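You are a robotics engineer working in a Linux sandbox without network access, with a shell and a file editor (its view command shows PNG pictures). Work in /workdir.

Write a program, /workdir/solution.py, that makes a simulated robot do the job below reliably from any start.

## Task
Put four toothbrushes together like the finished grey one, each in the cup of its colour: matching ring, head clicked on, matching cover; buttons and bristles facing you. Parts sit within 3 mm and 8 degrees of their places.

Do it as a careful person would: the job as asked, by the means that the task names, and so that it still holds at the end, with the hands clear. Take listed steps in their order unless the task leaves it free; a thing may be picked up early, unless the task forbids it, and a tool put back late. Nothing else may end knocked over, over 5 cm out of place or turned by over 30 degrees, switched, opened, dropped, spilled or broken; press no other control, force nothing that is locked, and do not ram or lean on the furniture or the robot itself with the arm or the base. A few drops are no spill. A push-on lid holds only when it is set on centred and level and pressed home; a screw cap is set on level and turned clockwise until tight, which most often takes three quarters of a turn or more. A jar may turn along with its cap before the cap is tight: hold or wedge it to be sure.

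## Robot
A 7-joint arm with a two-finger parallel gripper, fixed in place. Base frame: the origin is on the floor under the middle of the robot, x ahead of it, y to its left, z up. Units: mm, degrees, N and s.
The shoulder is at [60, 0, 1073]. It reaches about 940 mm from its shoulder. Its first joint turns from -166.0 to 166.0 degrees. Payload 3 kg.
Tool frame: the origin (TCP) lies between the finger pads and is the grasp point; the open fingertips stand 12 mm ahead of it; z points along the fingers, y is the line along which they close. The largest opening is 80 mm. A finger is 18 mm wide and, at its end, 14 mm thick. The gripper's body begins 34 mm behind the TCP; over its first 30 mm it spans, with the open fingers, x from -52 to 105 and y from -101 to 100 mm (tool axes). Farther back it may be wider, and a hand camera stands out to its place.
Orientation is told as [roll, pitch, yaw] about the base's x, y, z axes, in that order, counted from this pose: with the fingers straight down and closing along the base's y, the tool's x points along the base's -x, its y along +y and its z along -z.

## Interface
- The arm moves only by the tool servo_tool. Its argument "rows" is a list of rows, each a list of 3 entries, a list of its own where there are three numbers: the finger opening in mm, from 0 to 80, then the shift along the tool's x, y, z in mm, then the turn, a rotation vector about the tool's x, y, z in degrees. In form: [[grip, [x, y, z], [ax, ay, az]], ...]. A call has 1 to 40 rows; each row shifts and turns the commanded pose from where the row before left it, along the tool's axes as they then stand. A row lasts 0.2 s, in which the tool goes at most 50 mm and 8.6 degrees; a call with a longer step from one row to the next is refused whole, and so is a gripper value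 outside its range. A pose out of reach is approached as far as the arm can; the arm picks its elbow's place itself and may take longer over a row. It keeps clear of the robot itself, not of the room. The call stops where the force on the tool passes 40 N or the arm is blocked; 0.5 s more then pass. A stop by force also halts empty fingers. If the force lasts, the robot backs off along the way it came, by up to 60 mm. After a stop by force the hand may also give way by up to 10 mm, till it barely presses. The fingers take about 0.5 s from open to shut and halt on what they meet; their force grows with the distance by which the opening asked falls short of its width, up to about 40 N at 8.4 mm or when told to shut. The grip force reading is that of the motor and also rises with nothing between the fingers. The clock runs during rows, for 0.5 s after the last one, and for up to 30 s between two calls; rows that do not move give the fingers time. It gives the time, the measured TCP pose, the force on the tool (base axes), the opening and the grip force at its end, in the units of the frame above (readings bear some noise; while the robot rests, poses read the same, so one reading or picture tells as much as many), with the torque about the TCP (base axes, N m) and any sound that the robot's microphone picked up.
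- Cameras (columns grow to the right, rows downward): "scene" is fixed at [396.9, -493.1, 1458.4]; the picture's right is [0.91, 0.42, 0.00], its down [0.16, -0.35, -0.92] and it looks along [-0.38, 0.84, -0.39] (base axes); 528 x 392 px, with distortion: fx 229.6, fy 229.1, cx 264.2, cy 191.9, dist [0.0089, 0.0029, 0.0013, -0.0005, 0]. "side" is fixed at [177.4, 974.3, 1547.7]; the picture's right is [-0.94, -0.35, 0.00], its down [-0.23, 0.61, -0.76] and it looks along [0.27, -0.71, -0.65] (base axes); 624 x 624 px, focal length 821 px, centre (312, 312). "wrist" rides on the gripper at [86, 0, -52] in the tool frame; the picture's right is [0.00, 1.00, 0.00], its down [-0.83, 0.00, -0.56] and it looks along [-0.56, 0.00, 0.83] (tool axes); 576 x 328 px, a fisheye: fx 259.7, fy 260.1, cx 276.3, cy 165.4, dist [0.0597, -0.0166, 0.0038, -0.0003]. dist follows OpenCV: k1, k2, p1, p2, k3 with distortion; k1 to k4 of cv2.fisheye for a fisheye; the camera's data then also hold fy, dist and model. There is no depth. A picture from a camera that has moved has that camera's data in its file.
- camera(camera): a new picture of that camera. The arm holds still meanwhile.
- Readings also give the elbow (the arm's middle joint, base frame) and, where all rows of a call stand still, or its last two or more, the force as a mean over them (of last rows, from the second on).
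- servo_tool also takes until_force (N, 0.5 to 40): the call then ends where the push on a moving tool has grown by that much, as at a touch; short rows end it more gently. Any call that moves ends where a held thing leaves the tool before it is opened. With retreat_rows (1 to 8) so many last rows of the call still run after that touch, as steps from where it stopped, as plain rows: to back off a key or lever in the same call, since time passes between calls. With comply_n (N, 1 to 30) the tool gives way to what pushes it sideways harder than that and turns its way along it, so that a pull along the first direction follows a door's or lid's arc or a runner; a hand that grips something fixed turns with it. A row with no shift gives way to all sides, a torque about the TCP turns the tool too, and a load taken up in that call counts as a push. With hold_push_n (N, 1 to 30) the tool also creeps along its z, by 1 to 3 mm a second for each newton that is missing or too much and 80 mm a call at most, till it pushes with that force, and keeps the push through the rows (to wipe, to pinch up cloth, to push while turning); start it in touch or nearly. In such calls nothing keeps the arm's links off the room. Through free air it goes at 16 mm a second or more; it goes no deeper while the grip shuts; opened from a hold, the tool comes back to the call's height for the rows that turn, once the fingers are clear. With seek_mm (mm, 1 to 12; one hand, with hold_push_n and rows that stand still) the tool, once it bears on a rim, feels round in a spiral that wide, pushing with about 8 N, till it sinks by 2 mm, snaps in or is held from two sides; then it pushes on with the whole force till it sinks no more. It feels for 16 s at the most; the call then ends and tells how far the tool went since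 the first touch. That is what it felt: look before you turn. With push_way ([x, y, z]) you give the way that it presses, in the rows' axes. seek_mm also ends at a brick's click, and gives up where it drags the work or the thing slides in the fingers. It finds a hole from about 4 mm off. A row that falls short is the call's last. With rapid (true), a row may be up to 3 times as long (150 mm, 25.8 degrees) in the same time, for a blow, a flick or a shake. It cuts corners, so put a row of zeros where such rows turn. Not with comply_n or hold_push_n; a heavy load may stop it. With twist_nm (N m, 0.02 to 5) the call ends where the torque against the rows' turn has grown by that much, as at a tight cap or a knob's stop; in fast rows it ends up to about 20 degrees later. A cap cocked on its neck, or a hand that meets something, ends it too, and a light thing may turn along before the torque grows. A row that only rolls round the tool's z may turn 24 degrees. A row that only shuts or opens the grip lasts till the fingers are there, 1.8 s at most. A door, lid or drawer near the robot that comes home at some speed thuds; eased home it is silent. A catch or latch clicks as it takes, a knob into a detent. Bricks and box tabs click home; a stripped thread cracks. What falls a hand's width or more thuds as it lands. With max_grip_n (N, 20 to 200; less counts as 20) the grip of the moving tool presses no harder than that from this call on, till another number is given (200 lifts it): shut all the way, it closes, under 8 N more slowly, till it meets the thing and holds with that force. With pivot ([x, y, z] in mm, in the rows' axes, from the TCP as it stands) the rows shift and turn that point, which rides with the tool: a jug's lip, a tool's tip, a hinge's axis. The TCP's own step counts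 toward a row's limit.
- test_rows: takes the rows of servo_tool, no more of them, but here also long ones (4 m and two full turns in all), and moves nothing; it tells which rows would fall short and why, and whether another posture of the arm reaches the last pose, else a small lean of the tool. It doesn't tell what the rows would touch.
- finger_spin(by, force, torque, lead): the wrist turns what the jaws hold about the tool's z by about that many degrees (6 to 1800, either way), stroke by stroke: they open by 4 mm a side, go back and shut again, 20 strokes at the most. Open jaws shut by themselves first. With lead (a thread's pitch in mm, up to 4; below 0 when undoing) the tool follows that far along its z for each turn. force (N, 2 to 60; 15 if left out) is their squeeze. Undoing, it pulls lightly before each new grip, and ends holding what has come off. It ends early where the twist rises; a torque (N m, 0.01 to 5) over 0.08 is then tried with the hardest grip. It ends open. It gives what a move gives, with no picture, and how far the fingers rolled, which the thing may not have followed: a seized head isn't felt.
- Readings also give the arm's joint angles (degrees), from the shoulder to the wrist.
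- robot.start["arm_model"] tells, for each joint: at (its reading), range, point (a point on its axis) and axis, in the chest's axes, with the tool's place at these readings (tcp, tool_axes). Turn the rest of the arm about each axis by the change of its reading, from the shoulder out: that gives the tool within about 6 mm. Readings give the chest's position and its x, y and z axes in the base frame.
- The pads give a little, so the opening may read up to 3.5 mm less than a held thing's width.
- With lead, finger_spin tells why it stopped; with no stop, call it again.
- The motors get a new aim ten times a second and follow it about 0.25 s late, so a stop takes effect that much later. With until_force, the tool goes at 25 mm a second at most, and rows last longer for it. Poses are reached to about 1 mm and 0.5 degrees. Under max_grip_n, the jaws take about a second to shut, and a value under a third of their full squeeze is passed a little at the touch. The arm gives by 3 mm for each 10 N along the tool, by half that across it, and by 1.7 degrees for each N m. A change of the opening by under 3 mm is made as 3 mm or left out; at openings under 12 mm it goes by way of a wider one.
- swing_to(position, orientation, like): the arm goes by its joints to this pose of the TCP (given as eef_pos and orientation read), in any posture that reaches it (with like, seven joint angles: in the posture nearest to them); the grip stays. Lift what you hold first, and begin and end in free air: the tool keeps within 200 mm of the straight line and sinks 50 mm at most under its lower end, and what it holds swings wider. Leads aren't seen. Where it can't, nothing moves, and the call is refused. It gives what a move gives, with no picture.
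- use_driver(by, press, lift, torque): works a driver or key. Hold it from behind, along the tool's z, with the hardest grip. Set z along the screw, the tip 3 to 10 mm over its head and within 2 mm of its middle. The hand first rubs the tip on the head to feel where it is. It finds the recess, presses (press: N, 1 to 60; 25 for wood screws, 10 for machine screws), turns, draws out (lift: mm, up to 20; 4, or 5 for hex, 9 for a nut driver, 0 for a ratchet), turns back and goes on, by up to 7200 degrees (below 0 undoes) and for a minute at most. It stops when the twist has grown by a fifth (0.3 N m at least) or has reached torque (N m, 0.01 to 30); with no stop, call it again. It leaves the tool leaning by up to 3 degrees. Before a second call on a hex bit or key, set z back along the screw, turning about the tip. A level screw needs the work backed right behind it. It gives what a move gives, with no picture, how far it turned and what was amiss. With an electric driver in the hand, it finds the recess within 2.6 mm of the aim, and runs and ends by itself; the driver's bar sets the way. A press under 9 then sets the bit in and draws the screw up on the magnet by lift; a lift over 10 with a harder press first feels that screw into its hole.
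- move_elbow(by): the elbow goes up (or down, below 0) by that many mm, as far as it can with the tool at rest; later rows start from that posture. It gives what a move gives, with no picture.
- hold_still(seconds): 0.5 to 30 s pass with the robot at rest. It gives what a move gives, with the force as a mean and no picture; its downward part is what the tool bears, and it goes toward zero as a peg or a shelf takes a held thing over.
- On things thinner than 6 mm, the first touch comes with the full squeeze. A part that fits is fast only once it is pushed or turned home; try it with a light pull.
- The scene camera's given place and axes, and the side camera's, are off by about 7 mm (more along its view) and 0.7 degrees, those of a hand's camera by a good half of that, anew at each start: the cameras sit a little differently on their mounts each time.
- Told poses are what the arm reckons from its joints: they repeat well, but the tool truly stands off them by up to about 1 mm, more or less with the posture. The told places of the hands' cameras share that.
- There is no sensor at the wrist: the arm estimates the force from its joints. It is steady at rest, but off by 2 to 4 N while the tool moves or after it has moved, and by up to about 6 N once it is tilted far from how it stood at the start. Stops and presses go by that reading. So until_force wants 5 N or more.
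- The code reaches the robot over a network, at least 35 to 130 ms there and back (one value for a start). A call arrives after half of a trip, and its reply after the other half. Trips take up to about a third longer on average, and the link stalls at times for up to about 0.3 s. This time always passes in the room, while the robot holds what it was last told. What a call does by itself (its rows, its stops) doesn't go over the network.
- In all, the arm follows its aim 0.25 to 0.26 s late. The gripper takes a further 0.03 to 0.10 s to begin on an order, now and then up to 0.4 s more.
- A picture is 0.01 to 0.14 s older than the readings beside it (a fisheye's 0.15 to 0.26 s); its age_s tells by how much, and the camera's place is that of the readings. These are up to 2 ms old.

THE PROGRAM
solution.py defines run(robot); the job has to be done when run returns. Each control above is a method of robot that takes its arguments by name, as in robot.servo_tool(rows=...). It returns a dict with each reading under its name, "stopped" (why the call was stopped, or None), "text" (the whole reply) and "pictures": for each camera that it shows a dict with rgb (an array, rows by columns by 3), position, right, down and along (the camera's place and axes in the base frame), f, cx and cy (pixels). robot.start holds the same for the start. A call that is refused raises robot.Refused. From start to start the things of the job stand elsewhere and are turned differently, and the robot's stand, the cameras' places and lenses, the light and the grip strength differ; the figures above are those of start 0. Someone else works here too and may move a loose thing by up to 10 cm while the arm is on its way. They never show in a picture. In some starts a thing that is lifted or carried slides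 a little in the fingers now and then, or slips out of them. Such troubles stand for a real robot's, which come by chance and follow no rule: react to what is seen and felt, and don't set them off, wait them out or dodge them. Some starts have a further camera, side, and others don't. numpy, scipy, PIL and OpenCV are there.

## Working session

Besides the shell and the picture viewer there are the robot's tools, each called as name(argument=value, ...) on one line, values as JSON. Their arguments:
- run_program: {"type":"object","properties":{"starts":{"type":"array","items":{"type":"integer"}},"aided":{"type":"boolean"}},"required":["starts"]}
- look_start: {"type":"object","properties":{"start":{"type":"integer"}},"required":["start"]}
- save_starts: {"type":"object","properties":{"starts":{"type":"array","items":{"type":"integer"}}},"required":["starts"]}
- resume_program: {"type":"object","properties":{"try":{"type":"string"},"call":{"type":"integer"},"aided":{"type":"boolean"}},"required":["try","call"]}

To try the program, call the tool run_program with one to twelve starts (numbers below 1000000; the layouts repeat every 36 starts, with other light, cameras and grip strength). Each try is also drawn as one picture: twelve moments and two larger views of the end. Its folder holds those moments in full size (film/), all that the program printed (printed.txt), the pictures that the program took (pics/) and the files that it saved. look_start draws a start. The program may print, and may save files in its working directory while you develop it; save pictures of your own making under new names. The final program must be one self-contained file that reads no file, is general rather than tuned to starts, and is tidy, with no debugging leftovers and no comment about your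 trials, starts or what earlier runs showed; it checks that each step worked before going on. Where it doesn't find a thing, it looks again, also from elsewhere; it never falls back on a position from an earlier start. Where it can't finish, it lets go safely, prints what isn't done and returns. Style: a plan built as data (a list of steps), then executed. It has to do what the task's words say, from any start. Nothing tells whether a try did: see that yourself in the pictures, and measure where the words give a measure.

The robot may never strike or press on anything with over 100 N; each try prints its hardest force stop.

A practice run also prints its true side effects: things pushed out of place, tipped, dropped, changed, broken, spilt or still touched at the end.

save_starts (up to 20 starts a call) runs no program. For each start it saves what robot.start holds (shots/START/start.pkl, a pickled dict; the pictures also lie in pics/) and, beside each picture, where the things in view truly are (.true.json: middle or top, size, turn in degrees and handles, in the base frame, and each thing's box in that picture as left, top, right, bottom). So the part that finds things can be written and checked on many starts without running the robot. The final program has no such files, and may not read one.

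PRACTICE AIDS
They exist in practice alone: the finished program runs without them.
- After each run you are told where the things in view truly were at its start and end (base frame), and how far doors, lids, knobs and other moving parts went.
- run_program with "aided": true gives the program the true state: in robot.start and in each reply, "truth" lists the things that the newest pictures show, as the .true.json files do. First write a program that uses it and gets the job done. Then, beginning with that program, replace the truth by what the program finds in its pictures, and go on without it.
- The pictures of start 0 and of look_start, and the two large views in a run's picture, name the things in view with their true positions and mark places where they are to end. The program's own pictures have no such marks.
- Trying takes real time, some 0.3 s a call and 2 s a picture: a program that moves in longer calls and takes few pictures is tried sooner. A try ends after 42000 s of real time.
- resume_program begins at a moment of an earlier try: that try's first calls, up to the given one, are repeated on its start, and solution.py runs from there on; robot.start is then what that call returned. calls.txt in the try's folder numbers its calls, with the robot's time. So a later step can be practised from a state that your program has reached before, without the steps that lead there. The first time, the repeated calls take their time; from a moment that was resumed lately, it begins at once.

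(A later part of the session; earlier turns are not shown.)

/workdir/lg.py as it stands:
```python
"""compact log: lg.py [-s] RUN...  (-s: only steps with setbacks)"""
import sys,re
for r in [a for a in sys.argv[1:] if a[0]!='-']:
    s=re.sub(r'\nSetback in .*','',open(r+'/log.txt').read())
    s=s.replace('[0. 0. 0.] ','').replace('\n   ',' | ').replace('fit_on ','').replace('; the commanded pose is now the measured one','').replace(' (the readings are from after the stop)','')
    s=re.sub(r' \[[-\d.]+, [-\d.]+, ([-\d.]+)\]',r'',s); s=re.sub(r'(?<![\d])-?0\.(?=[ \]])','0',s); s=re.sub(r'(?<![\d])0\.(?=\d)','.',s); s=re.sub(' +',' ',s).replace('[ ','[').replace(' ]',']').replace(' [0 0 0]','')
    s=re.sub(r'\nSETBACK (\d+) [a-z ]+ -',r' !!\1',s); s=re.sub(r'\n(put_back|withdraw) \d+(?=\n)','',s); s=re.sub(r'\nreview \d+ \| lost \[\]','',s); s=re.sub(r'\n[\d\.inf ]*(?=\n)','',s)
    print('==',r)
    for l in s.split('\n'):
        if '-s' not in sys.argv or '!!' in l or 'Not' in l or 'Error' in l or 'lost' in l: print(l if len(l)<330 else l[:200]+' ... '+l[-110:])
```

```bash
cd /workdir && cat src/d_room.py src/e_scene.py
```

```text
# ---------------------------------------------------------------- room for the hand

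def shell(spacing, *ranges):
    """Points over the faces of a box."""
    points = box(*(np.linspace(low, high, int((high - low) / spacing) + 2) for low, high in ranges))
    return points[((points == points[0]) | (points == points[-1])).any(1)]


HAND_BOXES = np.array([((-19, 19), (-101, 101), (-100, -33)),  # the gripper's body
                       ((-52, -19), (-17, 17), (-100, -43)),  # its plug
                       ((19, 72), (-16, 16), (-100, -69)),  # the camera's stalk
                       ((72, 102), (-15, 15), (-100, -46))])  # the camera
HAND = np.vstack([shell(7, *ranges) for ranges in HAND_BOXES]
                 + [lathe((30, -98), (40, -98), *((50, z) for z in range(-98, -260, -12)))])
FOREARM = shell(18, (-250, 50), (-58, 132), (-55, -20))
GAP = 6  # between an open finger and the part


def fingers(width, opening=0):
    """The room that the fingers take between holding that width and standing open around it."""
    inner, outer = width / 2, max(width / 2 + GAP, opening / 2)
    finger = np.vstack([shell(4, (-9, 9), (inner, outer + 14), (-10, 13)),
                        shell(6, (-11, 11), (inner, outer + 19), (-33, -10))])
    return np.vstack([finger, finger * (1, -1, 1)])


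def forearm(tool):
    """The underside of the forearm and wrist, for the sways that the elbow usually takes."""
    points = []
    for sway in (-.22, .22):
        wrist, elbow = wrist_and_elbow(tool, sway)
        ahead = unit(wrist - elbow)
        left = unit(np.cross(ahead, tool[:3, 2]))
        points.append(wrist + FOREARM @ np.array([ahead, left, np.cross(ahead, left)]))
    return np.vstack(points)


class Terrain:
    """The heights of all that stands on the worktop, mm by mm, widened by a few margins."""

    MARGINS = np.array([1, 2, 3, 5, 8, 11, 15])
    SPAN = 480  # from the middle to the edges

    def __init__(self, middle, bodies, blocked):
        self.corner, self.blocked = middle - self.SPAN, blocked
        heights = np.full((2 * self.SPAN,) * 2, middle[2], np.float32)
        for body in sorted(bodies, key=lambda body: body[:, 2].max()):
            outline = cv2.convexHull(np.rint(body - self.corner)[:, 1::-1].astype(np.int32))
            cv2.fillConvexPoly(heights, outline, body[:, 2].max())
        layers = [heights]
        for radius in np.diff(self.MARGINS, prepend=0):
            disc = cv2.getStructuringElement(cv2.MORPH_ELLIPSE, (2 * radius + 1,) * 2)
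            layers.append(cv2.dilate(layers[-1], disc))
        self.layers = np.stack(layers[1:], -1)

    def gaps(self, points):
        """How far the lowest of the points is over the terrain, at each margin."""
        cells = np.clip(np.rint(points - self.corner)[:, :2], 0, len(self.layers) - 1).astype(int)
        return (points[:, 2:] - self.layers[cells[:, 0], cells[:, 1]]).min(0)

    def clearance(self, tool, finger_points):
        """The margin that the hand keeps at a pose, and so on the way straight down to it.
        The fingertips may come down to what is under them."""
        kept = (self.gaps(apply(tool, finger_points)) > -2.5) & (self.gaps(apply(tool, HAND)) > self.MARGINS)
        return self.MARGINS[kept].max() if kept.any() and self.gaps(forearm(tool))[-2] > 0 else 0

    def failures(self, tool):
        """How often the hand was blocked on its way down to about this pose."""
        return sum(is_near(tool, shift((tool - pose)[2, 3] * Z) @ pose, 10, 25) for pose in self.blocked)

    def safe_height(self, tool, load):
        """The lowest height at which the tool, with the points `load`, keeps the widest margin."""
        points = np.vstack([apply(tool, load), apply(tool, HAND), forearm(tool)])
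        return tool[2, 3] - self.gaps(points)[-1] + self.MARGINS[-1]

    def arch(self, start, goal, load):
        """The corners of the shortest arch over everything between two poses."""
        way = [start] + between(start, goal, 8, 4)
        heights = np.array([max(self.safe_height(pose, load), pose[2, 3]) for pose in way])
        corners = [0]
        while corners[-1] < len(way) - 1:
            rises = heights[corners[-1] + 1:] - heights[corners[-1]]
            corners.append(corners[-1] + 1 + np.argmax((rises - 1) / np.arange(1, len(rises) + 1)))
        return [shift((heights[k] - way[k][2, 3]) * Z) @ way[k] for k in corners]

    def route(self, start, goal, load, front, worktop):
        """A short, low way between two poses that stays within reach and, if it can, over the
        worktop: direct, or round by the front."""
        best, least = None, np.inf
        for detour in (0, 70, 140):
            stops = [start] + [shift(detour * front) @ pose for pose in (start, goal) if detour] + [goal]
            corners = [corner for a, b in zip(stops, stops[1:]) for corner in self.arch(a, b, load)] + [goal]
            legs = np.diff([pose[:3, 3] for pose in [start] + corners], axis=0)
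            beyond = max(max(stretch(pose) - 708, 260 - stretch(pose), 0) for pose in corners)
            overhang = sum(max(20 - depth_inside(worktop, pose[:3, 3]), 0) for pose in stops[1:-1])
            cost = norm(legs, axis=1).sum() + abs(legs[:, 2]).sum() / 2 + 100 * beyond + 5 * overhang
            if cost < least:
                best, least = corners, cost
        return best


# ---------------------------------------------------------------- choosing grasps

# Where a part can be pinched: the TCP's pose in the part's frame before the hand leans about its
# closing axis, the width there, and a cost that is low where the pinch is deep and sure. A pinch
# that is not `exact` may turn the part, so it only serves to set it aside.
Pinch = namedtuple("Pinch", "pose width cost exact", defaults=(True,))
PINCHES = {
    "handle": [Pinch(tool_pose(height * Z, spin), width, cost) for spin in range(0, 360, 15)
               for height, width, cost in ((133.5, 23, 25), (116, 26.5, 3), (106, 27, 0))
               if height > 110 or abs(spin % 180 - 90) <= 45],
    "ring": [Pinch(tool_pose(4.5 * Z, spin), 19, 0) for spin in range(0, 360, 10)],
    "head": [Pinch(tool_pose(height * Z, spin), 12.5, (height - 68) + (spin - 90) / 10)
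             for height in (68, 76) for spin in (90, 270)]
    + [Pinch(tool_pose((0, -4.5, 70), spin), 15, 25) for spin in (0, 180)],
    "fallen head": [Pinch(tool_pose(height * Z, spin), 22 if height > 60 else 14, ((height - 42) / 12) ** 2)
                    for spin in (90, 270) for height in (3, 16, 31, 46, 72, 83)],
    "fallen handle": [Pinch(tool_pose(height * Z, spin), 27, ((height - 70) / 15) ** 2) for spin in (90, 270)
                      for height in (2, 20, 40, 65, 85, 106, 126)],
    "cover": [Pinch(tool_pose(height * Z, spin), 17.5 if spin % 180 else 20.8, (height - 16) / 2)
              for height in (16, 23) for spin in range(0, 360, 90)]
    + [Pinch(shift(14.4 * Z) @ turn(side * X), 28.8, 6) for side in (90, -90)],
}
Move = namedtuple("Move", "cost hold width exact goal")  # `hold` is the tool's pose in the part's frame
Goal = namedtuple("Goal", "cost pose")


def is_near(a, b, distance, angle):
    change = inv(a) @ b
    return norm(change[:3, 3]) < distance and norm(rotvec_of(change)) < angle


def tilt_cost(tool):
    return (np.degrees(np.arccos(np.clip(-tool[2, 2], -1, 1))) / 15) ** 2 if tool[2, 2] < -.35 else np.inf


def awkwardness(tool, finger_points, terrain):
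    """The cost of bringing the tool to a pose: it grows with tilt, wrist roll and lack of room."""
    if tilt_cost(tool) == np.inf or not comfortable(tool):
        return np.inf
    position, yaw, _ = tool_terms(tool)
    roll = yaw - bearing(position - SHOULDER) - MIDDLE_YAW / 2
    room = terrain.clearance(tool, finger_points)
    return 40 / room + tilt_cost(tool) + (roll / 100) ** 2 + 25 * terrain.failures(tool) if room else np.inf


def leans(part, pinch):
    """The leans of the hand about its closing axis at which it stays clear of the part itself.
    A cover is not taken squarely across the pads, since it can wedge on one that way."""
    outline = np.vstack([np.linspace(body, body * (1, 1, 0) + body[:, 2].min() * Z, 8).reshape(-1, 3)
                         for body in part.shape.pieces + part.shape.extras])
    for lean in range(-180, 180, 10 if part.upright else 5):
        hold = pinch.pose @ turn(lean * Y)
        if tilt_cost(part.pose @ hold) < np.inf and not (part.kind == "cover" and 80 < abs(lean) < 100):
            points = apply(inv(hold), outline)[:, None]
            if not ((HAND_BOXES[..., 0] < points) & (points < HAND_BOXES[..., 1])).all(2).any():
                yield lean


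def pinches(part):
    """The pinches of a part's kind and, for a small part, inexact ones from all sides."""
    yield from PINCHES[f"fallen {part.kind}" if part.fallen and not part.small else part.kind]
    for yaw in range(0, 360, 15) if part.small else ():
        tool = tool_pose(part.centre, yaw)
        yield Pinch(inv(part.pose) @ tool, np.ptp(part.bodies[0] @ tool[:3, 1]), 10 if part.upright else 50, False)


def ways_to_pinch(part, pinch, aside, terrain):
    """The ways to make a pinch, some mm off its middle. The fingertips stay above the part's
    underside, and above low things beside it."""
    lowest = min(body[:, 2].min() for body in part.bodies)
    finger_points, middle = fingers(pinch.width), part.pose @ pinch.pose
    up = unit(Z - middle[:3, 1] * middle[2, 1])  # along the pads
    square = shift(aside * np.cross(up, middle[:3, 1])) @ middle
    for lean in leans(part, pinch) if up[2] > .8 else ():
        tips = apply(square @ turn(lean * Y), finger_points)
        least = max(0, lowest + .5 - tips[:, 2].min())
        for raised in np.unique(np.ceil(-2 - least - terrain.gaps(tips)[::2]).clip(0)):
            lift = (least + raised) / up[2]
            tool = shift(lift * up) @ square @ turn(lean * Y)
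            on_pads = lift < 14 and not (aside and abs((inv(tool) @ middle)[0, 3]) > 7)
            if on_pads and (cost := awkwardness(tool, finger_points, terrain)) < np.inf:
                cost += pinch.cost + lift / 3 + raised + 3 * (lean != 0) + 2 * abs(aside)
                yield Move(cost, inv(part.pose) @ tool, pinch.width, pinch.exact, None)


def picks(part, terrain):
    """The ways to take hold of a part where it is, the best first; off its middle if it is hemmed in."""
    found = []
    for asides in ((0,), (-5, 5)):
        if least_cost(found) > 30 and (part.small or asides == (0,)):
            found += [way for pinch in pinches(part) for aside in asides
                      for way in ways_to_pinch(part, pinch, aside, terrain)]
            found.sort(key=lambda way: way.cost)
    return found


def moves(ways, goals, terrain):
    """Those of the ways to take hold that also serve at one of the goals, the best first."""
    found, bound = [], np.inf
    for pick in ways:
        finger_points = fingers(pick.width)
        for goal in goals:
            cost, tool = pick.cost + goal.cost, goal.pose @ pick.hold
            if cost + tilt_cost(tool) < bound:
                found.append(pick._replace(cost=cost + awkwardness(tool, finger_points, terrain), goal=goal.pose))
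                bound = min(bound, found[-1].cost)
    return sorted((move for move in found if move.cost < np.inf), key=lambda move: move.cost)


def least_cost(options):
    return options[0].cost if options else np.inf


def seats(part, below):
    """All the poses in which a part sits right on the one below it."""
    spins = {"ring": range(0, 360, 15), "cover": (0, 180)}.get(part.kind, (0,))
    return [Goal(0, part.seat_on(below) @ turn(spin * Z)) for spin in spins]


# ---------------------------------------------------------------- the scene

FOUND = .45  # the share of its outline by which a part counts as seen
BOARD_THICKNESS = 8
CUP_PITCH = 50
HOLDER, PEG = (18, 16), (2, 12)  # radius and height of what the handles and the heads come standing on

# The leans at which a part may be let go, and their costs: from a small one it rights itself.
SET_DOWN = {"handle": ((0, 0), (90, 90)), "ring": ((0, 0), (35, 3), (90, 60)),
            "head": ((0, 0), (90, 90)), "cover": ((0, 0), (13, 3), (20, 12), (90, 60), (120, 63))}


def is_seen(part, views):
    if part.kind == "head":  # its outline is faint
        return credit(part, views) > (.25 if part.fallen else .17)
    return part.match > FOUND


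def is_taken(place, parts, margin=2):
    """Whether one of the parts is at a place."""
    for part in parts:
        width, _, length = part.shape.size
        local = apply(inv(part.pose), place)
        if norm(local - np.clip(local[2], 0, length) * Z) < width / 2 + margin:
            return True
    return False


def is_next(part, stack):
    return KINDS.index(part.kind) == len(stack) and part.colour in (stack[0].colour, "white")


def row_frame(parts):
    """A frame in the middle of a row of parts, with y square to it and away from the robot."""
    feet = np.array([part.foot for part in parts])
    middle = np.append(feet[:, :2].mean(0), np.median(feet[:, 2]))
    across = np.cross(Z, np.linalg.svd(feet - middle)[2][0])
    return shift(middle) @ turn((bearing(across * np.sign(across @ (middle - SHOULDER))) - 90) * Z)


def find_handles(views, spot):
    """One standing handle of each colour, all at one level."""
    points = spot + lattice(*[np.arange(-450, 451, 6)] * 2, np.arange(-200, 201, 8))
    handles = []
    for colour, share in zip(COLOURS, votes(views, points, COLOURS) ** 2):
        trials = [recognise("handle", colour, place, STANDING, views)
                  for place in peaks(share, points, (0, 12), 135)[:6]]
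        if trials and best_of(trials).match > .35:
            handles.append(best_of(trials))
    return handles if len(handles) == 4 and np.ptp([handle.foot[2] for handle in handles]) < 25 else None


def find_cups(views, spot):
    """One cup of each colour, known by its rim and by standing in a row with the others."""
    points = spot + lattice(*[np.arange(-400, 401, 3)] * 2, np.arange(18, 55, 4))
    rims = [peaks(share, points, (13, 19), 4)[:6] for share in votes(views, points, COLOURS) ** 2]
    for row in itertools.product(*rims):
        cups = [Part("cup", colour, shift(rim - 24 * Z)) for colour, rim in zip(COLOURS, row)]
        along, across, _ = apply(inv(row_frame(cups)), np.array(row)).T
        pitches = np.diff(np.sort(along)) / CUP_PITCH
        if np.ptp(across) < 8 and pitches.sum() < 4.2 and abs(pitches - np.rint(pitches).clip(1)).max() < .15:
            return cups
    return None


def agreement(views, points):
    """How well the fine detail of the views agrees at each point of a lattice: high on a surface."""
    total, energy, count = np.zeros((3,) + points.shape[:-1], np.float32)
    for view in views:
        level = np.log(view.rgb.mean(2, dtype=np.float32) + 10)
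        detail = np.tanh((cv2.GaussianBlur(level, (0, 0), 1.2) - cv2.GaussianBlur(level, (0, 0), 3)) / .04)
< truncated lines 292-313 >
...rktop = None  # points under which there is known to be worktop
        self.fixtures = []
        self.pegs = []  # where the heads stood
        self.first_sight = [], []  # the first views, and the parts as they stood in them
        self.sidesteps = itertools.cycle((0, -35, 35))
        self.blocked = []  # tool poses that the hand did not get down to

    # -- looking

    def look(self):
        picture = self.arm.robot.camera(camera="wrist")["pictures"]["wrist"]
        return View(picture, self.arm.opening, self.camera)

    def look_from(self, position, yaw):
        """A picture from high up, from as near to the position as the arm easily gets."""
        with suppress(Setback):
            self.arm.move(within_reach(tool_pose(position, yaw)))
        return self.look()

    def survey(self):
        """Pictures of the work area from the front, above and behind; each time from other places."""
        rows = ((-230, 0, (-1, -.33, .33, 1)), (-80, 35, (1, .33, -.33, -1)),
                (40, 85, (-1.2, -.4, .4, 1)), (130, 160, (.5, -.4)))
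        views, aside = [], next(self.sidesteps)
        for depth, angle, stations in rows:
            for station in stations:
                yaw = bearing(self.frame[:3, 1]) + (angle if angle > 90 else angle * np.sign(station))
                lens = apply(self.frame, np.array([station * self.half_width + aside, depth, 290]))
                views.append(self.look_from(lens + 87 * heading(yaw), yaw))
        return views

    def find_work(self):
        """Look around for four colours side by side, then make out the handles and cups there."""
        position, yaw, _ = tool_terms(self.arm.pose)
        lookout = np.append(position[:2], max(position[2], SHOULDER[2] + 120))
        self.arm.move(tool_pose(lookout, yaw))
        views = []
        for turns in ((-45, 45), (0, -90), (90, 150)):
            glances = [self.look_from(lookout, bearing(lookout - SHOULDER) + angle) for angle in turns]
            self.camera.learn_cast(glances)
            mixed = np.min([[view.specks(colour) for view in glances] for colour in COLOURS], axis=0)
            k, row, column = np.unravel_index(mixed.argmax(), mixed.shape)
            ray = glances[k].ray(np.array([column, row]))
            spot = glances[k].pose[:3, 3] + ray * 330 / max(-ray[2], .4)
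            over, outward = np.append(spot[:2], lookout[2]), bearing(spot - SHOULDER)
            views += glances + [self.look_from(over - 150 * heading(outward + angle), outward + angle / 2)
                                for angle in (55, 0, -55)]
            self.camera.learn_cast(views[-3:])
            self.camera.learn_place(views)
            handles = find_handles(views, spot)
            cups = handles and find_cups(views, np.append(spot[:2], handles[0].foot[2]))
            if cups:
                return handles, cups
        raise Setback("no handles and cups are to be seen")

    # -- the first survey

    def explore(self):
        handles, cups = self.find_work()
        self.set_frame(handles, cups)
        views = self.survey()
        self.camera.learn_cast(views)
        self.camera.learn_place(views)
        fit(handles, views, LEVEL, (9, 7, 5, 3, 2, 2), calibrate=True)
        fit(cups, views, LEVEL, (9, 7, 5, 3, 2))
        self.set_frame(handles, cups)
        self.stacks = {cup.colour: [cup] for cup in cups}
        self.loose = list(handles)
        self.find_board(views)
        self.find_missing(views)
        if self.missing():
            views += self.survey()
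            self.find_missing(views)
        fit([part for part in self.loose if part.kind != "head"], views, LEVEL, (3, 2, 2), calibrate=True)
        fit(cups, views, LEVEL, (3, 2, 2))
        self.set_frame(handles, cups)
        for part in self.loose:
            if part.shape.marks:
                self.square_up(part, views)
                self.fixtures.append(part.foot + lathe(HOLDER if part.kind == "handle" else PEG))
        self.pegs = [part.foot for part in self.loose if part.kind == "head"]
        self.find_rack(cups, views)
        self.find_clutter(row_frame(handles), views)
        self.worktop = np.vstack([self.board, *self.fixtures, *(part.foot for part in self.parts)])
        if not self.missing():
            self.first_sight = views, [replace(part) for part in self.parts]

    def set_frame(self, handles, cups):
        row = row_frame(handles)
        feet = apply(inv(row), np.array([part.foot for part in handles + cups]))
        self.frame = row @ shift((feet.min(0) + feet.max(0)) * (.5, .5, 0))
        self.half_width = np.ptp(feet[:, 0]) / 2

    def area(self, cell, heights, rim=150):
        width = self.half_width + rim
        return apply(self.frame, lattice(np.arange(-width, width, cell), np.arange(-250, 250, cell), heights))

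    def square_up(self, part, views):
        """Find which way a standing part faces; nearly square to the row counts as square."""
        face(part, views)
        if part.upright and norm(rotvec_of(inv(self.frame) @ part.pose)) < (15 if part.kind == "handle" else 25):
            part.pose = moved_to(self.frame, part.foot)

    def find_board(self, views):
        points = self.area(2, (0,))[:, :, 0]
        labels, count = ndimage.label(ndimage.binary_opening(votes(views, points, ["wood"])[0] > .4, iterations=3))
        if not count:
            raise Setback("the board is not seen")
        wood = points[labels == np.bincount(labels[labels > 0]).argmax()]
        corners = cv2.boxPoints(cv2.minAreaRect(wood[:, :2].astype(np.float32)))
        self.board = np.column_stack([corners, np.full(4, self.frame[2, 3])])

    def find_rack(self, cups, views):
        """Line the cups up, and add the rack and the finished brush, which fills its darkest free place."""
        rack = row_frame(cups)
        along = np.array([apply(inv(rack), cup.foot)[0] for cup in cups])
        places = np.rint((along - along[0]) / CUP_PITCH) * CUP_PITCH
        places -= places.mean()
        for cup, place in zip(cups, places):
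            cup.pose = rack @ shift(place * X)

        def brightness(place):
            axis = apply(rack, box((place,), (0,), range(20, 135, 5)))
            return np.median([sample(view.rgb, view.project(axis)) for view in nearest_views(views, axis[10], 8)])

        spare = [place + side * CUP_PITCH for place in places for side in (-1, 1)]
        model = min((place for place in spare if abs(places - place).min() > 1), key=brightness)
        ends = min(model, *places) - 30, max(model, *places) + 30
        self.fixtures.append(apply(rack, box(ends, (-40, 40), (0,))))
        pose = rack @ shift(model * X)
        for kind, shape in SHAPES.items():
            pose = pose @ shift(shape.seat)
            self.fixtures += Part(kind, "grey", pose).bodies
        nearest_first = sorted(zip(abs(places - model), COLOURS))
        self.stacks = {colour: self.stacks[colour] for _, colour in nearest_first}

    def find_clutter(self, row, views):
        """Whatever stands behind the row of handles counts as a fixture, but for the parts and
        the echoes of their edges."""
        halos = [part.centre + lathe((45, 28)) for part in self.loose]
        known = Terrain(self.frame[:3, 3] - BOARD_THICKNESS * Z, self.fixtures + halos, [])
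        points = self.area(2.5, np.arange(-14, 240, 6), rim=170)
        points = points[:, apply(inv(row), points[0, :, 0])[:, 1] > 50]
        share = agreement(views, points)
        crest = (share == ndimage.maximum_filter(share, (1, 1, 15))) & (points[..., 2] > self.frame[2, 3] + 12)
        surface = ndimage.binary_dilation(crest & (share > .48), np.ones((5, 5, 3)), 6, crest & (share > .31))
        for point in points[::2, ::2][surface[::2, ::2]]:
            if known.gaps(point[None])[-1] > 12:
                half = 2.5 + ((point[2] - self.frame[2, 3]) / 55) ** 2
                self.fixtures.append(point + box((-half, half), (-half, half), (4,)))

    # -- keeping track of the parts

    @property
    def parts(self):
        return self.loose + [part for stack in self.stacks.values() for part in stack]

    def terrain(self, parts=None, without=()):
        parts = self.parts if parts is None else parts
        bodies = [body for part in parts if part not in without for body in part.bodies]
        return Terrain(self.frame[:3, 3] - BOARD_THICKNESS * Z, [self.board] + self.fixtures + bodies, self.blocked)

    def moves(self, part, goals, stack=(), parts=None):
        """The grasps that take a part from where it is to one of the goals, on that stack."""
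        own = self.stack_of(part)
        ways = [pick for pick in picks(part, self.terrain(parts, own)) if pick.exact or not stack]
        return moves(ways, goals, self.terrain(parts, [*own, *stack]))

    def missing(self):
        """The kind and colour of each part whose place is not known."""
        wanted = Counter((kind, "white" if kind == "head" else colour)
                         for kind in ("handle", "cover", "ring", "head") for colour in COLOURS)
        return list((wanted - Counter((part.kind, part.colour) for part in self.parts)).elements())

    def free_places(self, kind, tint, views):
        """Where something of a tint and about a part's size shows that is not accounted for."""
        points, size = self.area(3, np.arange(-12, 45, 3)), SHAPES[kind].size
        places = peaks(votes(views, points, [tint])[0], points, (0, size[0] / 2), min(size))
        return [place for place in places
                if not self.is_explained(place, partial(votes, points=place[None], colours=[tint]))]

    def is_explained(self, place, share_in):
        """Whether a known part is at a place, or the tint showed there when all parts were elsewhere."""
        views, parts = self.first_sight
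        return is_taken(place, self.parts) or views and share_in(views) > .5 and not is_taken(place, parts, 12)

    def candidates(self, kind, colour, views):
        """Batches of fits of such a part: first as it would normally rest, then as if fallen."""
        views = self.unhidden(views, kind)
        places = self.free_places(kind, colour, views)
        if kind in RESTING:
            trials = []
            while places[len(trials):10] and not any(trial.match > .8 for trial in trials):
                trials.append(recognise(kind, colour, places[len(trials)], RESTING[kind], views))
            yield trials
            return
        middles = [np.append(place[:2], self.frame[2, 3] + SHAPES[kind].size[2] / 2)
                   for place in places if kind == "handle" or depth_inside(self.board, place) > 12]
        yield [recognise(kind, colour, middle, [moved_to(self.frame, 0 * X)], views) for middle in middles[:6]]
        if kind == "head":
            places = self.free_places(kind, "pale", views)
        yield [recognise_fallen(kind, colour, place, views) for place in places[:8]]

    def find_missing(self, views):
        """Search the views for each part whose place is not known."""
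        for kind, colour in self.missing():
            for batch in self.candidates(kind, colour, views):
                found = [part for part in batch
                         if is_seen(part, views) and not self.is_explained(part.centre, partial(fullness, part))]
                if found:
                    self.loose.append(max(found, key=partial(credit, views=views)))
                    self.refit(self.loose[-1], views)
                    break

    def unhidden(self, views, kind):
        handles = [part for part in self.parts if part.kind == "handle" and kind in RESTING]
        return [view.past(handles) for view in views]

    def refit(self, part, views):
        views = nearest_views(self.unhidden(views, part.kind), part.centre, 10)
        settle(part, views)
        if part.upright and not part.small:
            self.square_up(part, views)

    def review(self):
        """Survey again: follow what has shifted, and search for what is no longer in its place."""
        self.update(self.survey())

    def update(self, views):
        self.find_board(views)
        for part in self.loose:
            self.refit(part, views)
        print("   lost", [str(part) for part in self.loose if not is_seen(part, views)])  # dev
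        self.loose = [part for part in self.loose if is_seen(part, views)]
        self.find_missing(views)
        for stack, (kind, colour) in itertools.product(self.stacks.values(), self.missing()):
            part = Part(kind, colour, stack[-1].pose @ shift(SHAPES[kind].seat))
            if is_next(part, stack) and rate(part, nearest_views(views, part.centre, 8)) > FOUND / 2:
                stack.append(part)

    def stack_of(self, part):
        return next((stack for stack in self.stacks.values() if part in stack), [part])

    @staticmethod
    def track(stack, view):
        """Follow a brush's handle in a close view; gives the shift."""
        seen = replace(stack[1])
        fit([seen], [view], (.3, .3, .01, .01, .01, .01))
        offset = seen.foot - stack[1].foot
        print("   track", round(seen.match, 2), offset.round(1))  # dev
        if seen.match < FOUND / 2 or norm(offset) > 3:
            return 0 * offset
        for part in stack[1:]:
            part.pose = shift(offset) @ part.pose
        return offset

    def resting_poses(self, part):
        """Goals for a part on the emptiest spots of the board, or a free peg: upright if the hand can."""
        others = [body for other in self.parts if other is not part for body in other.bodies]
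        others = np.vstack(others + self.fixtures + [stack[0].foot + 230 * Z for stack in self.stacks.values()])
        room = {tuple(spot): (norm((others - spot)[:, :2], axis=1) - (others[:, 2] - spot[2]) / 3).min()
                for spot in self.area(20, (0,)).reshape(-1, 3) if depth_inside(self.board, spot) > 25}
        spots = [np.array(spot) for k, spot in enumerate(sorted(room, key=room.get, reverse=True)[:6])
                 if k == 0 or room[spot] > 18]
        pegs = [peg for peg in self.pegs if not is_taken(peg, set(self.loose) - {part}, 8)]
        up = part.pose[2, :3]
        lean = norm(tilt_between(up, Z + 1e-6 * X))
        sides = [X, Y, -X, -Y] if lean > 150 else [unit(np.cross(up, Z))]
        goals = []
        for (angle, cost), side, spin in itertools.product(SET_DOWN[part.kind], sides, range(0, 360, 30)):
            placed = replace(part, pose=turn(spin * Z) @ turn(min(angle, lean) * side))
            under = np.append(placed.centre[:2], min(body[:, 2].min() for body in placed.bodies))
            for spot in pegs if part.kind == "head" and placed.upright else spots:
                # What has to lie is easiest to stand up with its top to the left of the arm.
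                astray = 1 - placed.axis @ heading(bearing(spot - SHOULDER) + 85)
                goals.append(Goal(cost + 15 * astray * placed.fallen, shift(spot - under) @ placed.pose))
        return goals
```

```bash
cd /workdir && cat src/b_view.py
```

```text
# ---------------------------------------------------------------- pictures

def ramp(x, low, high):
    return np.clip((x - low) / (high - low), 0, 1)


# How much a pixel is of a tint, from a = log(red / green) and b = log(blue / green), both taken
# against the worktop.
TINTS = {
    "yellow": lambda a, b: ramp(-b, .3, .65) * ramp(a, .6, .4),
    "pink": lambda a, b: ramp(a + b / 2, .1, .3) * ramp(b + a / 3, -.05, .08),
    "teal": lambda a, b: ramp(-a, .12, .32) * ramp(b + a / 2, .12, 0),
    "blue": lambda a, b: ramp(b - a, .22, .45) * ramp(b + a / 2, 0, .1) * ramp(-a, 0, .1),
    "white": lambda a, b: ramp(np.hypot(a + .02, b - .03), .26, .1),
    "wood": lambda a, b: ramp(np.hypot(a - .13, (b + .28) * .6), .14, .06),
}


def chroma(rgb):
    level = np.log(rgb + np.float32(4))
    return level[..., ::2] - level[..., 1:2]


def sample(image, pixels):
    flat = pixels.reshape(len(pixels), -1, 2).astype(np.float32)
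    values = cv2.remap(image, flat, None, cv2.INTER_LINEAR, borderMode=cv2.BORDER_REPLICATE)
    return values.reshape(pixels.shape[:-1] + image.shape[2:]).astype(np.float32)


def told_pose(picture):
    pose = shift(picture["position"])
    axes = np.column_stack([picture[name] for name in ("right", "down", "along")])
    pose[:3, :3] = Rotation.from_matrix(axes).as_matrix()
    return pose


class Camera:
    """What is learnt about the wrist camera: its pose on the tool and its colour cast."""

    def __init__(self, picture, tool):
        self.told_mount = self.mount = inv(tool) @ told_pose(picture)
        self.cast = np.ones(3, np.float32)

    def learn_cast(self, views):
        pixels = np.concatenate([view.rgb[view.clear][::7] for view in views])
        bright = pixels[:, 2] >= np.percentile(pixels[:, 2], 70)
        self.cast = np.exp(np.insert(np.median(chroma(pixels[bright]), axis=0), 1, 0))

    def learn_place(self, views):
        """Shift the mount until the edges of the dark finger pads fall where they are seen."""
        view = views[-1]
        grey = np.median([v.rgb.mean(2) for v in views], axis=0).astype(np.float32)
        half = view.opening / 2
        edges = [((8.75, half + 2, 9.45), (8.75, half + 7, 9.45), Z),
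                 ((-8.75, half + 2, -5.47), (-8.75, half + 6, -5.47), -Z),
                 ((8.75, half + 9.38, -3), (8.75, half + 9.38, 7), Y),
                 ((-8.75, half + .1, -4), (-8.75, half + .1, -2), -Y)]
        sides = np.array([(1, 1, 1), (1, -1, 1)])
        points = np.concatenate([np.linspace(a, b, 6) * s for a, b, _ in edges for s in sides])
        outward = np.repeat([n * s for _, _, n in edges for s in sides], 6, axis=0)

        def misfit(offsets, width):
            at = points - np.reshape(offsets, (-1, 1, 3))
            inner, outer = (sample(grey, view.project(apply(view.tool, at + k * width * outward)))
                            for k in (-1, 1))
            return ((inner - outer) / (inner + outer + 40) ** .5).mean(1)

        offsets = box(*[np.arange(-12, 12.1, 1.0)] * 3)
        rough = offsets[misfit(offsets, 1.5).argmin()]
        simplex = rough + np.vstack([np.zeros(3), np.eye(3)]) * .5
        best = optimize.minimize(lambda offset: misfit(offset, .6)[0], rough, method="Nelder-Mead",
                                 options={"initial_simplex": simplex, "xatol": .02})
        self.mount = shift(best.x) @ self.mount


class View:
    """One picture of the wrist camera, with its fisheye geometry."""

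    def __init__(self, picture, opening, camera):
        self.rgb = np.ascontiguousarray(picture["rgb"], np.uint8)
        self.tool = told_pose(picture) @ inv(camera.told_mount)
        self.opening, self.camera = opening, camera
        self.focal = np.array([picture["f"], picture["fy"]])
        self.middle = np.array([picture["cx"], picture["cy"]])
        self.lens = np.append(np.asarray(picture["dist"])[3::-1], 1)
        self.inside, self.clear = self._masks()
        self._tints = {}

    @property
    def pose(self):
        return self.tool @ self.camera.mount

    def tint(self, colour):
        if colour not in self._tints:
            self._tints[colour] = self._paleness() if colour == "pale" else self._hue(colour)
        return self._tints[colour]

    def _hue(self, colour):
        return TINTS[colour](*cv2.split(cv2.GaussianBlur(chroma(self.rgb / self.camera.cast), (0, 0), .7)))

    def specks(self, colour):
        """How thickly small things of a colour lie around each pixel."""
        small = cv2.morphologyEx(cv2.GaussianBlur(self.tint(colour), (0, 0), 2), cv2.MORPH_TOPHAT, np.ones((21, 21)))
        return cv2.GaussianBlur(small ** 2 * self.clear, (0, 0), 16)

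    def _paleness(self):
        """Pale is what is white, and brighter or cooler than what lies around it."""
        level = np.log(self.rgb + np.float32(4))
        pale = cv2.GaussianBlur(2 * level[..., 2] - level[..., 0], (0, 0), .7)
        around = cv2.medianBlur(np.clip(pale * 40, 0, 255).astype(np.uint8), 81) / np.float32(40)
        return self.tint("white") * np.clip((pale - around) / .3, 0, 1.5)

    def project(self, points):
        pose = self.pose
        local = (points - pose[:3, 3]) @ pose[:3, :3]
        radius = np.hypot(local[..., 0], local[..., 1]) + 1e-9
        angle = np.arctan2(radius, local[..., 2])
        scale = angle * np.polyval(self.lens, np.minimum(angle, 1.5) ** 2) / radius
        return local[..., :2] * scale[..., None] * self.focal + self.middle

    def ray(self, pixel):
        flat = (pixel - self.middle) / self.focal
        angle = norm(flat)
        for _ in range(6):
            angle = norm(flat) / np.polyval(self.lens, angle ** 2)
        return self.pose[:3, :3] @ np.append(unit(flat) * np.sin(angle), np.cos(angle))

    def _masks(self):
        """The pixels inside the lens circle, and those of them that the hand does not cover."""
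        mask = np.zeros(self.rgb.shape[:2], np.uint8)
        cv2.circle(mask, self.middle.astype(int), int(1.1 * self.focal[0]), 1, -1)
        mask = np.pad(mask[5:-26, 5:-5], ((5, 26), (5, 5)))
        inside = mask > 0
        half = self.opening / 2
        finger = np.vstack([box((-13, 13), (half - 4, half + 16), (13,)),
                            box((-15, 15), (half - 4, half + 32), (-20, -45))])
        for side in (1, -1):
            pixels = self.project(apply(self.tool, finger * (1, side, 1)))
            cv2.fillConvexPoly(mask, cv2.convexHull(pixels.astype(np.int32)), 0)
        return inside, mask > 0

    def past(self, parts):
        """This view without the pixels that those parts may hide."""
        view, mask = copy(self), self.clear.astype(np.uint8)
        for part in parts:
            if self.shows(self.project(part.centre), held=True):
                cv2.fillPoly(mask, [self.outline(part.bodies[0])[1].astype(np.int32)], 0)
        view.clear = mask > 0
        return view

    def shows(self, pixels, held=False):
        mask = self.inside if held else self.clear
        columns, rows = (np.clip(pixels[..., k], 0, mask.shape[1 - k] - 1).astype(int) for k in (0, 1))
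        return mask[rows, columns]

    def outline(self, body):
        """Points along the outline of a convex body, their pixels and their outward normals."""
        rays = body - self.pose[:3, 3]
        ahead = unit(rays.mean(0))
        across = unit(np.cross(ahead, self.pose[:3, 1]))
        flat = rays @ np.column_stack([across, np.cross(ahead, across)]) / (rays @ ahead)[:, None]
        hull = cv2.convexHull((flat * 1000).astype(np.float32), returnPoints=False)[:, 0]
        loop = body[np.append(hull, hull[0])]
        lengths = np.append(0, np.cumsum(norm(np.diff(self.project(loop), axis=0), axis=1)))
        stations = np.linspace(.3, lengths[-1], int(np.clip(lengths[-1] / 2, 12, 120)), endpoint=False)
        points, onward = (np.column_stack([np.interp(stations + step, lengths, c) for c in loop.T])
                          for step in (0, .05))
        pixels = self.project(points)
        normals = unit(self.project(onward) - pixels)[:, ::-1] * (1, -1)
        return points, pixels, normals * np.sign(((pixels - pixels.mean(0)) * normals).sum())

    def slopes(self, points, normals):
        """The pixels that each point moves along its normal for a mm along x, y and z."""
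        moved = self.project(points + .01 * np.eye(3)[:, None]) - self.project(points)
        return (moved * normals).sum(2).T * 100

    def edges(self, pixels, normals, colour, reach):
        """How far along each normal the colour ends, in pixels, and whether it clearly does."""
        steps = np.arange(-reach - 4, reach + 4.1, .5)
        across = pixels[:, None] + steps[:, None] * normals[:, None]
        strips = sample(self.rgb, across)
        kernel = np.sign(np.arange(6, -7, -1)) / 6
        drop = ndimage.correlate1d(sample(self.tint(colour), across), kernel, axis=1)[:, 8:-8]
        at = (drop - .01 * abs(steps[8:-8])).argmax(1) + 8
        for _ in range(2):
            window = strips[np.arange(len(at))[:, None], at[:, None] + np.arange(-5, 6)]
            window = window - window[:, -2:].mean(1, keepdims=True)
            step = window[:, :2].mean(1, keepdims=True)
            filled = np.clip((window * step).sum(2) / ((step ** 2).sum(2) + 1e-6), -.2, 1.2)
            offsets = steps[at] + (filled[:, 1:-1].sum(1) - 4.5) / 2
            at = np.clip(np.rint((offsets - steps[0]) * 2).astype(int), 5, len(steps) - 6)
        return offsets, drop.max(1) > .45


# ---------------------------------------------------------------- fitting and finding

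# How far a pose may be off: three shifts and three turns.
LOOSE = (20, 20, 20, 30, 30, 30)
LEVEL = (20, 20, 20, .02, .02, 30)
SIDEWAYS = (20, 20, .02, .02, .02, .02)
WIDE = (8, 6, 4, 3, 2, 2)  # how many pixels away edges are looked for, round by round


def facing(part, mark, view):
    """How squarely a mark faces the camera."""
    return unit(apply(inv(part.pose), view.pose[:3, 3]) - mark.corners.mean(0)) @ mark.normal


def outline_errors(part, view, reach, held=False):
    """The outline points found in a view, their errors in pixels, the pixels that each one moves
    for a mm of shift, and how many points were looked for."""
    if not view.shows(view.project(part.centre), held=True):
        return np.zeros((0, 3)), np.zeros(0), np.zeros((0, 3)), 0
    bodies = [(part.tint, piece) for piece in part.shape.pieces]
    if part.tint == "pale":
        bodies.append((part.tint, NECK))
    if part.tint == "white":  # too faint against the worktop to go by alone
        bodies += [mark[:2] for mark in part.shape.marks if facing(part, mark, view) > .3]
    results = []
    for colour, body in bodies:
        points, pixels, normals = view.outline(apply(part.pose, body))
        results.append((points, pixels, normals, *view.edges(pixels, normals, colour, reach)))
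    points, pixels, normals, errors, found = (np.concatenate(column) for column in zip(*results))
    wanted = view.shows(pixels, held) & (part.fallen | ((points - part.foot) @ part.axis > part.shape.hidden))
    found &= wanted
    return points[found], errors[found], view.slopes(points, normals)[found], wanted.sum()


def motion_slopes(points, slopes, frame):
    """Pixels per mm and per degree of a motion of the points along and about a frame's axes."""
    turns = np.radians(np.cross(points - frame[:3, 3], slopes))
    return np.hstack([slopes @ frame[:3, :3], turns @ frame[:3, :3]])


def motion(step):
    return shift(step[:3]) @ turn(step[3:6])


def rate(part, views, held=False):
    """The share of a part's outline that is where its pose says, in the better half of the views."""
    shares = []
    for view in views:
        _, errors, slopes, wanted = outline_errors(part, view, 2, held)
        if wanted > 8:
            shares.append((abs(errors) < .6 + .4 * norm(slopes, axis=1)).sum() / wanted)
    return np.mean(sorted(shares)[len(shares) // 3:]) if shares else 0.0


def fit(parts, views, freedom, reaches=(6, 4, 3, 2, 2), axes=np.eye(4), held=False, calibrate=False):
    """Move the parts, and with `calibrate` the camera's mount, until the outlines match the views.

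    `freedom` is counted along `axes`. A seventh unknown of each part takes up the blur of its edge.
    """
    mount_freedom = (.3, .3, .02, 1, 1, 1) if calibrate else (1e-4,) * 6
    stiffness = np.concatenate([np.tile([*freedom, .1], len(parts)), mount_freedom]) ** -2.0
    total = np.zeros(len(stiffness))
    for reach in reaches:
        matrix, pull = np.diag(stiffness), -stiffness * total
        frames = [moved_to(axes, part.centre) for part in parts]
        for (k, part), view in itertools.product(enumerate(parts), views):
            points, errors, slopes, wanted = outline_errors(part, view, reach, held)
            if len(errors) <= .15 * wanted:
                continue
            errors = errors - total[7 * k + 6]
            rows = np.column_stack([motion_slopes(points, slopes, frames[k]), np.ones(len(errors)),
                                    -motion_slopes(points, slopes, view.tool)])
            weighted = rows.T / (1 + (errors / (reach ** 2 / 8)) ** 2)
            index = np.r_[7 * k:7 * k + 7, -6:0]
            matrix[np.ix_(index, index)] += weighted @ rows
            pull[index] += weighted @ errors
        step = np.linalg.solve(matrix, pull)
        total += step
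        for k, part in enumerate(parts):
            change = frames[k] @ motion(step[7 * k:]) @ inv(frames[k])
            part.pose = change @ part.pose
            if part.kind != "cover":  # a round outline tells nothing of the spin
                part.pose = part.turned(-(rotvec_of(change) @ part.axis) * part.axis)
        if calibrate:
            views[0].camera.mount = motion(step[-6:]) @ views[0].camera.mount
    for part in parts:
        part.match = rate(part, views, held)


def nearest_views(views, point, count):
    showing = [view for view in views if view.shows(view.project(point))]
    return sorted(showing, key=lambda view: norm(view.pose[:3, 3] - point))[:count]


def votes(views, points, colours):
    """For each colour, the share of the views in which each point has it."""
    tints = np.zeros((len(colours),) + points.shape[:-1], np.float32)
    count = np.zeros(points.shape[:-1], np.float32)
    for view in views:
        pixels = view.project(points)
        shown = view.shows(pixels)
        count += shown
        for k, colour in enumerate(colours):
            tints[k] += shown * sample(view.tint(colour), pixels)
    return tints / np.maximum(count, np.clip(len(views), 1, 3))


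def fullness(part, views):
    """How much of its tint shows along a part's axis, in its emptier half."""
    halves = lattice((0,), (0,), np.linspace(3, part.shape.size[2] - 5, 20)).reshape(2, -1, 3)
    return min(1, *votes(nearest_views(views, part.centre, 10), apply(part.pose, halves), [part.tint])[0].mean(1))


def peaks(share, points, radii, height):
    """The places where votes between two radii, over some height, stand out; the plainest first."""
    cell, layer = norm(points[1, 0, 0] - points[0, 0, 0]), norm(points[0, 0, 1] - points[0, 0, 0])
    distance = norm(lattice(*[np.arange(-12, 13)] * 2), axis=-1) * cell
    lump, around = ((low <= distance) & (distance <= high) for low, high in (radii, radii[1] + np.array([4, 13])))
    contrast = cv2.filter2D(share, -1, lump / lump.sum() - around / around.sum())
    contrast = ndimage.uniform_filter1d(contrast, int(height / layer) | 1, mode="constant")
    window = [int(18 / cell) | 1] * 2 + [int((height + 20) / layer) | 1]
    best = (contrast == ndimage.maximum_filter(contrast, window)) & (contrast > .12)
    return points[best][np.argsort(-contrast[best])]


# The attitudes in which each kind of part may rest, from which fits are started.
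STANDING = [np.eye(4)]
RESTING = {
    "ring": STANDING + [turn(a * Z) @ turn(90 * X) for a in range(0, 180, 45)]
    + [turn(a * Z) @ turn(40 * X) for a in range(0, 360, 90)],
    "cover": [turn(a * Z) @ turn(side) for side in (0 * X, 90 * X, 90 * Y) for a in range(0, 180, 45)],
}


def best_of(trials):
    return max(trials, key=lambda trial: trial.match)


def recognise(kind, colour, place, attitudes, views):
    """The best fit of such a part with its centre near a place."""
    views, rough = nearest_views(views, place, 8), SIDEWAYS if kind == "head" else LEVEL
    middle = shift(-Z * SHAPES[kind].size[2] / 2)
    trials = [Part(kind, colour, shift(place) @ attitude @ middle) for attitude in attitudes]
    fit(trials, views, rough, (7, 5, 3))
    trials = sorted(trials, key=lambda trial: -trial.match)[:4]
    fit(trials, views, LOOSE if trials[0].small else rough, (4, 3, 3, 2, 2))
    return best_of(trials)


def recognise_fallen(kind, colour, place, views):
    """The best fit of a long part that lies or leans through a place."""
    views = nearest_views(views, place, 8)
    width, _, length = SHAPES[kind].size
    along = np.linspace(4, length - 4, 12)
    probes = np.vstack([box((0, -width / 2 - 5, width / 2 + 5), (0,), along), box((0,), (0,), (-8, length + 8))])
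    poses = np.array([turn(angle * Z) @ turn(tilt * X)
                      for angle in range(0, 360, 5) for tilt in (12, 24, 36, 48, 60, 72, 81, 88)])
    poses = np.vstack([shift(place) @ poses @ shift(-height * Z) for height in along])
    points = probes @ poses[:, :3, :3].transpose(0, 2, 1) + poses[:, None, :3, 3]
    part = Part(kind, colour, poses[-1])
    scores = votes(views, points, [part.tint])[0] ** 2 @ np.repeat((1, -.5, -1), (12, 24, 2))
    part.pose = poses[scores.argmax()]
    settle(part, views)
    return part


def levelled(part):
    """A copy of a part, tipped onto the face that it is nearest to resting on."""
    faces = np.vstack([part.pose[:3, :3].T, -part.pose[:3, :3].T])
    if part.kind != "cover":
        faces = np.array([part.axis, -part.axis, unit(Z - part.axis * part.axis[2])])
    return replace(part, pose=part.turned(tilt_between(faces[faces[:, 2].argmax()], Z)))


def settle(part, views):
    """Fit a resting part anew, from about where it was."""
    best = fit_resting(part, views) if part.small or not part.fallen else part
    if part.small and best.match < .75:
        afresh = recognise(part.kind, part.colour, best.centre, RESTING[part.kind], views)
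        best = best_of([best, fit_resting(afresh, views)])
    if not (part.small or best.upright):
        best = fit_tipped(best, views)
    part.pose, part.match = best.pose, best.match
    if (part.kind == "ring" and part.axis[2] < 0
            or part.kind == "cover" and end_brightness(part, 1, views) < end_brightness(part, 0, views)):
        part.pose = part.turned(180 * part.pose[:3, 0])


def fit_resting(part, views):
    """A part is taken to be on one of its faces unless a lean fits clearly better."""
    leaning = replace(part)
    fit([leaning], views, LOOSE, WIDE)
    trials = [levelled(part), levelled(leaning), replace(leaning, pose=leaning.turned(tilt_between(leaning.axis, Z)))]
    lean = norm(rotvec_of(inv(leaning.pose) @ trials[1].pose))
    if part.kind == "head" and part.upright:
        del trials[1:]
        fit(trials, views, SIDEWAYS, WIDE)
    else:
        fit(trials, views, LEVEL, WIDE)
    best = best_of(trials)
    return leaning if lean > (15 if part.kind == "ring" else 6) and leaning.match > best.match + .08 else best


def fit_tipped(part, views):
    """A long part that leans or lies: try it shifted lengthwise and end for end."""
    poses = [part.pose]
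    if part.fallen:
        poses.append(part.turned(180 * unit(np.cross(part.axis, Z))))
        poses = [pose @ turn((bearing(pose[2]) + 90) * Z) for pose in poses]
    trials = [replace(part, pose=pose @ shift(along * Z)) for pose in poses for along in (0, -9, 9)]
    fit(trials, views, LOOSE, WIDE)
    return max(trials, key=partial(credit, views=views))


def credit(part, views):
    """How believable a fit is. A long part is full of its tint, and a lying head is streaky at its top."""
    views = nearest_views(views, part.centre, 10)
    if part.tint != "pale" or not views:
        return part.match * (part.small or fullness(part, views))
    ends = lathe(*((5.5, low + z) for low in (4, 64) for z in range(0, 17, 2))).reshape(2, 9, -1, 3)
    levels = np.log([sample(view.rgb, view.project(apply(part.pose, ends)))[..., 0] + 10 for view in views])
    foot, top = np.median(abs(np.diff(levels, 2, axis=2)).mean((2, 3)), axis=0) + 1e-3
    return part.match * fullness(part, views) * min(top / foot, 2) / 2


def end_brightness(cover, end, views):
    """How bright a cover's foot (0) or top (1) is against the rest of it; the open end is dark."""
    patch = apply(cover.pose, box((-3, 0, 3), (-4, 0, 4), (end * 28.8,)))
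    whole = apply(cover.pose, box((-7, 0, 7), (-9, 0, 9), (4, 11, 18, 25)))
    ratios = [np.mean(sample(view.rgb, view.project(patch))) / np.mean(sample(view.rgb, view.project(whole)))
              for view in nearest_views(views, cover.centre, 10)
              if unit(view.pose[:3, 3] - cover.centre) @ cover.axis * (2 * end - 1) > .4]
    return np.median(ratios) if ratios else .6


def mark_contrast(part, mark, view):
    """How much a mark stands out from what is on either side of it."""
    inner = box(*np.linspace(mark.corners[0], mark.corners[-1], 5)[1:-1].T) * (1.5, 1, 1)
    pixels = view.project(apply(part.pose, np.array([inner, inner + mark.aside, inner - mark.aside])))
    # White takes on the colour of the light, so it goes by the lack of the part's own colour.
    tint = -view.tint(part.colour) if mark.tint == "white" else view.tint(mark.tint)
    on, *beside = sample(tint, pixels).mean(1)
    return (on - max(beside)) * view.shows(pixels[0]).all()


def face(part, views):
    """Spin a handle or a head to where its marks are seen, if they are."""
    trials = [replace(part, pose=part.pose @ turn(spin * Z)) for spin in range(0, 360, 6)]
    for trial in trials:
        trial.match = sum(ramp(facing(trial, mark, view), .2, .7) * mark_contrast(trial, mark, view)
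                          for mark in part.shape.marks for view in views)
    part.faced = best_of(trials).match > .35
    if part.faced:
        part.pose = best_of(trials).pose


def spin_error(handle, view):
    """By how many degrees the button panel is further round than the handle's pose says."""
    mark, spin = handle.shape.marks[0], 0.0
    for reach in (8, 4, 2):
        points, pixels, normals = view.outline(apply(handle.pose @ turn(spin * Z), mark.corners))
        errors, found = view.edges(pixels, -normals, handle.colour, reach)
        slopes = motion_slopes(points, view.slopes(points, -normals), handle.pose)[:, 5]
        sides = [found & (side * slopes > .5 * abs(slopes).max()) for side in (1, -1)]
        if min(side.sum() for side in sides) > 4:
            spin += np.mean([np.median(errors[side] / slopes[side]) for side in sides])
    return spin
```

```bash
cd /workdir && ls runs | tail -15 && cat t64.py && cat tl.py | head -60 && cat devsolution.py && python lg.py 029_start110 | head -60
```

```text
028_start35
028_start5
028_start9
029_start109
029_start110
029_start112
029_start114
029_start115
029_start116
029_start118
029_start120
029_start121
029_start124
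029_start125
029_start127
"""all handle carries: openings and true slide"""
from dv import *
import os
out=[]
for run in sorted(glob.glob('runs/02[3-9]_start*')):
    C=rec.read(run)
    if C[0][2].get('t',1)>0: continue
    for i,(n,kw,r) in enumerate(C):
        if n=='servo_tool' and len(kw['rows'])==4 and kw['rows'][0][0]==0 and kw['max_grip_n']==200 and r['gripper_width']>20 and r['eef_pos'][2]>960 and C[i-1][0]=='servo_tool' and C[i-1][2]['gripper_width']>30:
            cams=[j for j in range(i,min(i+8,len(C))) if C[j][0]=='camera'][:2]
            if len(cams)<2: continue
            row=[r['gripper_width']]; p0=np.array(r['eef_pos']); info=[]
            for j in cams:
                q=[c[2] for c in C[:j] if 'eef_pos' in c[2]][-1]; row.append(q['gripper_width'])
                T=[t for t in C[j][2].get('truth',[]) if t['name']=='toothbrush handle']
                if not T: continue
                t=min(T,key=lambda t:norm(np.array(t['centre'][:2])-q['eef_pos'][:2]))
                info.append((round(q['eef_pos'][2]-p0[2]-(t['centre'][2]-950.5)),t['tilt'],t['yaw']))
            out.append((run,i,cams,row,info))
            if abs(row[0]-row[2])>.5 or any(abs(a[0])>2 or a[1]>2 for a in info): print(run[5:],i,row,info)
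d=np.array([o[3] for o in out]); print(len(out),np.percentile(d[:,0]-d[:,1],[1,10,50,90,95]),np.percentile(d[:,0]-d[:,2],[1,10,50,90,95]))
pickle.dump(out,open('carries.pkl','wb'))
"""timeline of a recording: tl.py RUN [from [to]] ; -c only changes of truth"""
import sys,rec,numpy as np
np.set_printoptions(suppress=True,linewidth=200,precision=1,legacy='1.25')
a=[x for x in sys.argv[1:] if x[0]!='-']; C=rec.read(a[0]); lo=int(a[1]) if len(a)>1 else 0; hi=int(a[2]) if len(a)>2 else 9999
known=[]
for i,(n,kw,r) in enumerate(C):
    show=lo<=i<=hi
    if show and '-c' not in sys.argv:
        if 'eef_pos' in r: print(i,n[:5],len(kw.get('rows',[])),kw.get('until_force',''),'t',r['t'],r['eef_pos'],r['orientation'],'F',r['ft_force'],'w',r['gripper_width'],r['grasp_force'],r.get('stopped') or '',r.get('heard') or '')
        else: print(i,n, r.get('would fall short',''))
    elif show and (r.get('heard') or r.get('stopped') and 'until_force' not in kw): print(i,r.get('heard'),r.get('stopped'))
    for t in r.get('truth',[]) if n in('camera','start') else []:
        if not any(k in t['name'] for k in('handle','ring','cover','head')): continue
        c=np.array(t.get('centre',t.get('middle')))
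        if not any(k==t['name'] and np.linalg.norm(c-p)<1.8 and abs(y-t['yaw'])<2.5 for k,p,y in known):
            known.append((t['name'],c,t['yaw']))
            if show and i>38: print('     ',i,t['name'],c,{k:v for k,v in t.items() if k in('yaw','tilt')})
import sys; sys.path.insert(0,'/workdir')
import sol,rec,traceback,numpy,os,pickle
def run(robot):
    sys.stdout=open('log.txt','w',buffering=1); numpy.set_printoptions(suppress=True,linewidth=200,legacy='1.25')
    if robot.start.get('t',1)>0:
        w=pickle.load(open('/workdir/resume.pkl','rb'))
        def init(s,r): s.__dict__=w.__dict__; s.arm.robot=r
        sol.Worker.__init__=init
        def explore(s): pass
        sol.Worker.explore=explore
    if os.path.exists('/workdir/hack.py'): exec(open('/workdir/hack.py').read(),sol.__dict__)
    try: sol.run(rec.Recorder(robot))
    except Exception: print(traceback.format_exc())Traceback (most recent call last):
  File "/workdir/lg.py", line 4, in <module>
    s=re.sub(r'\nSetback in .*','',open(r+'/log.txt').read())
                                   ~~~~^^^^^^^^^^^^^^
FileNotFoundError: [Errno 2] No such file or directory: '029_start110/log.txt'
```

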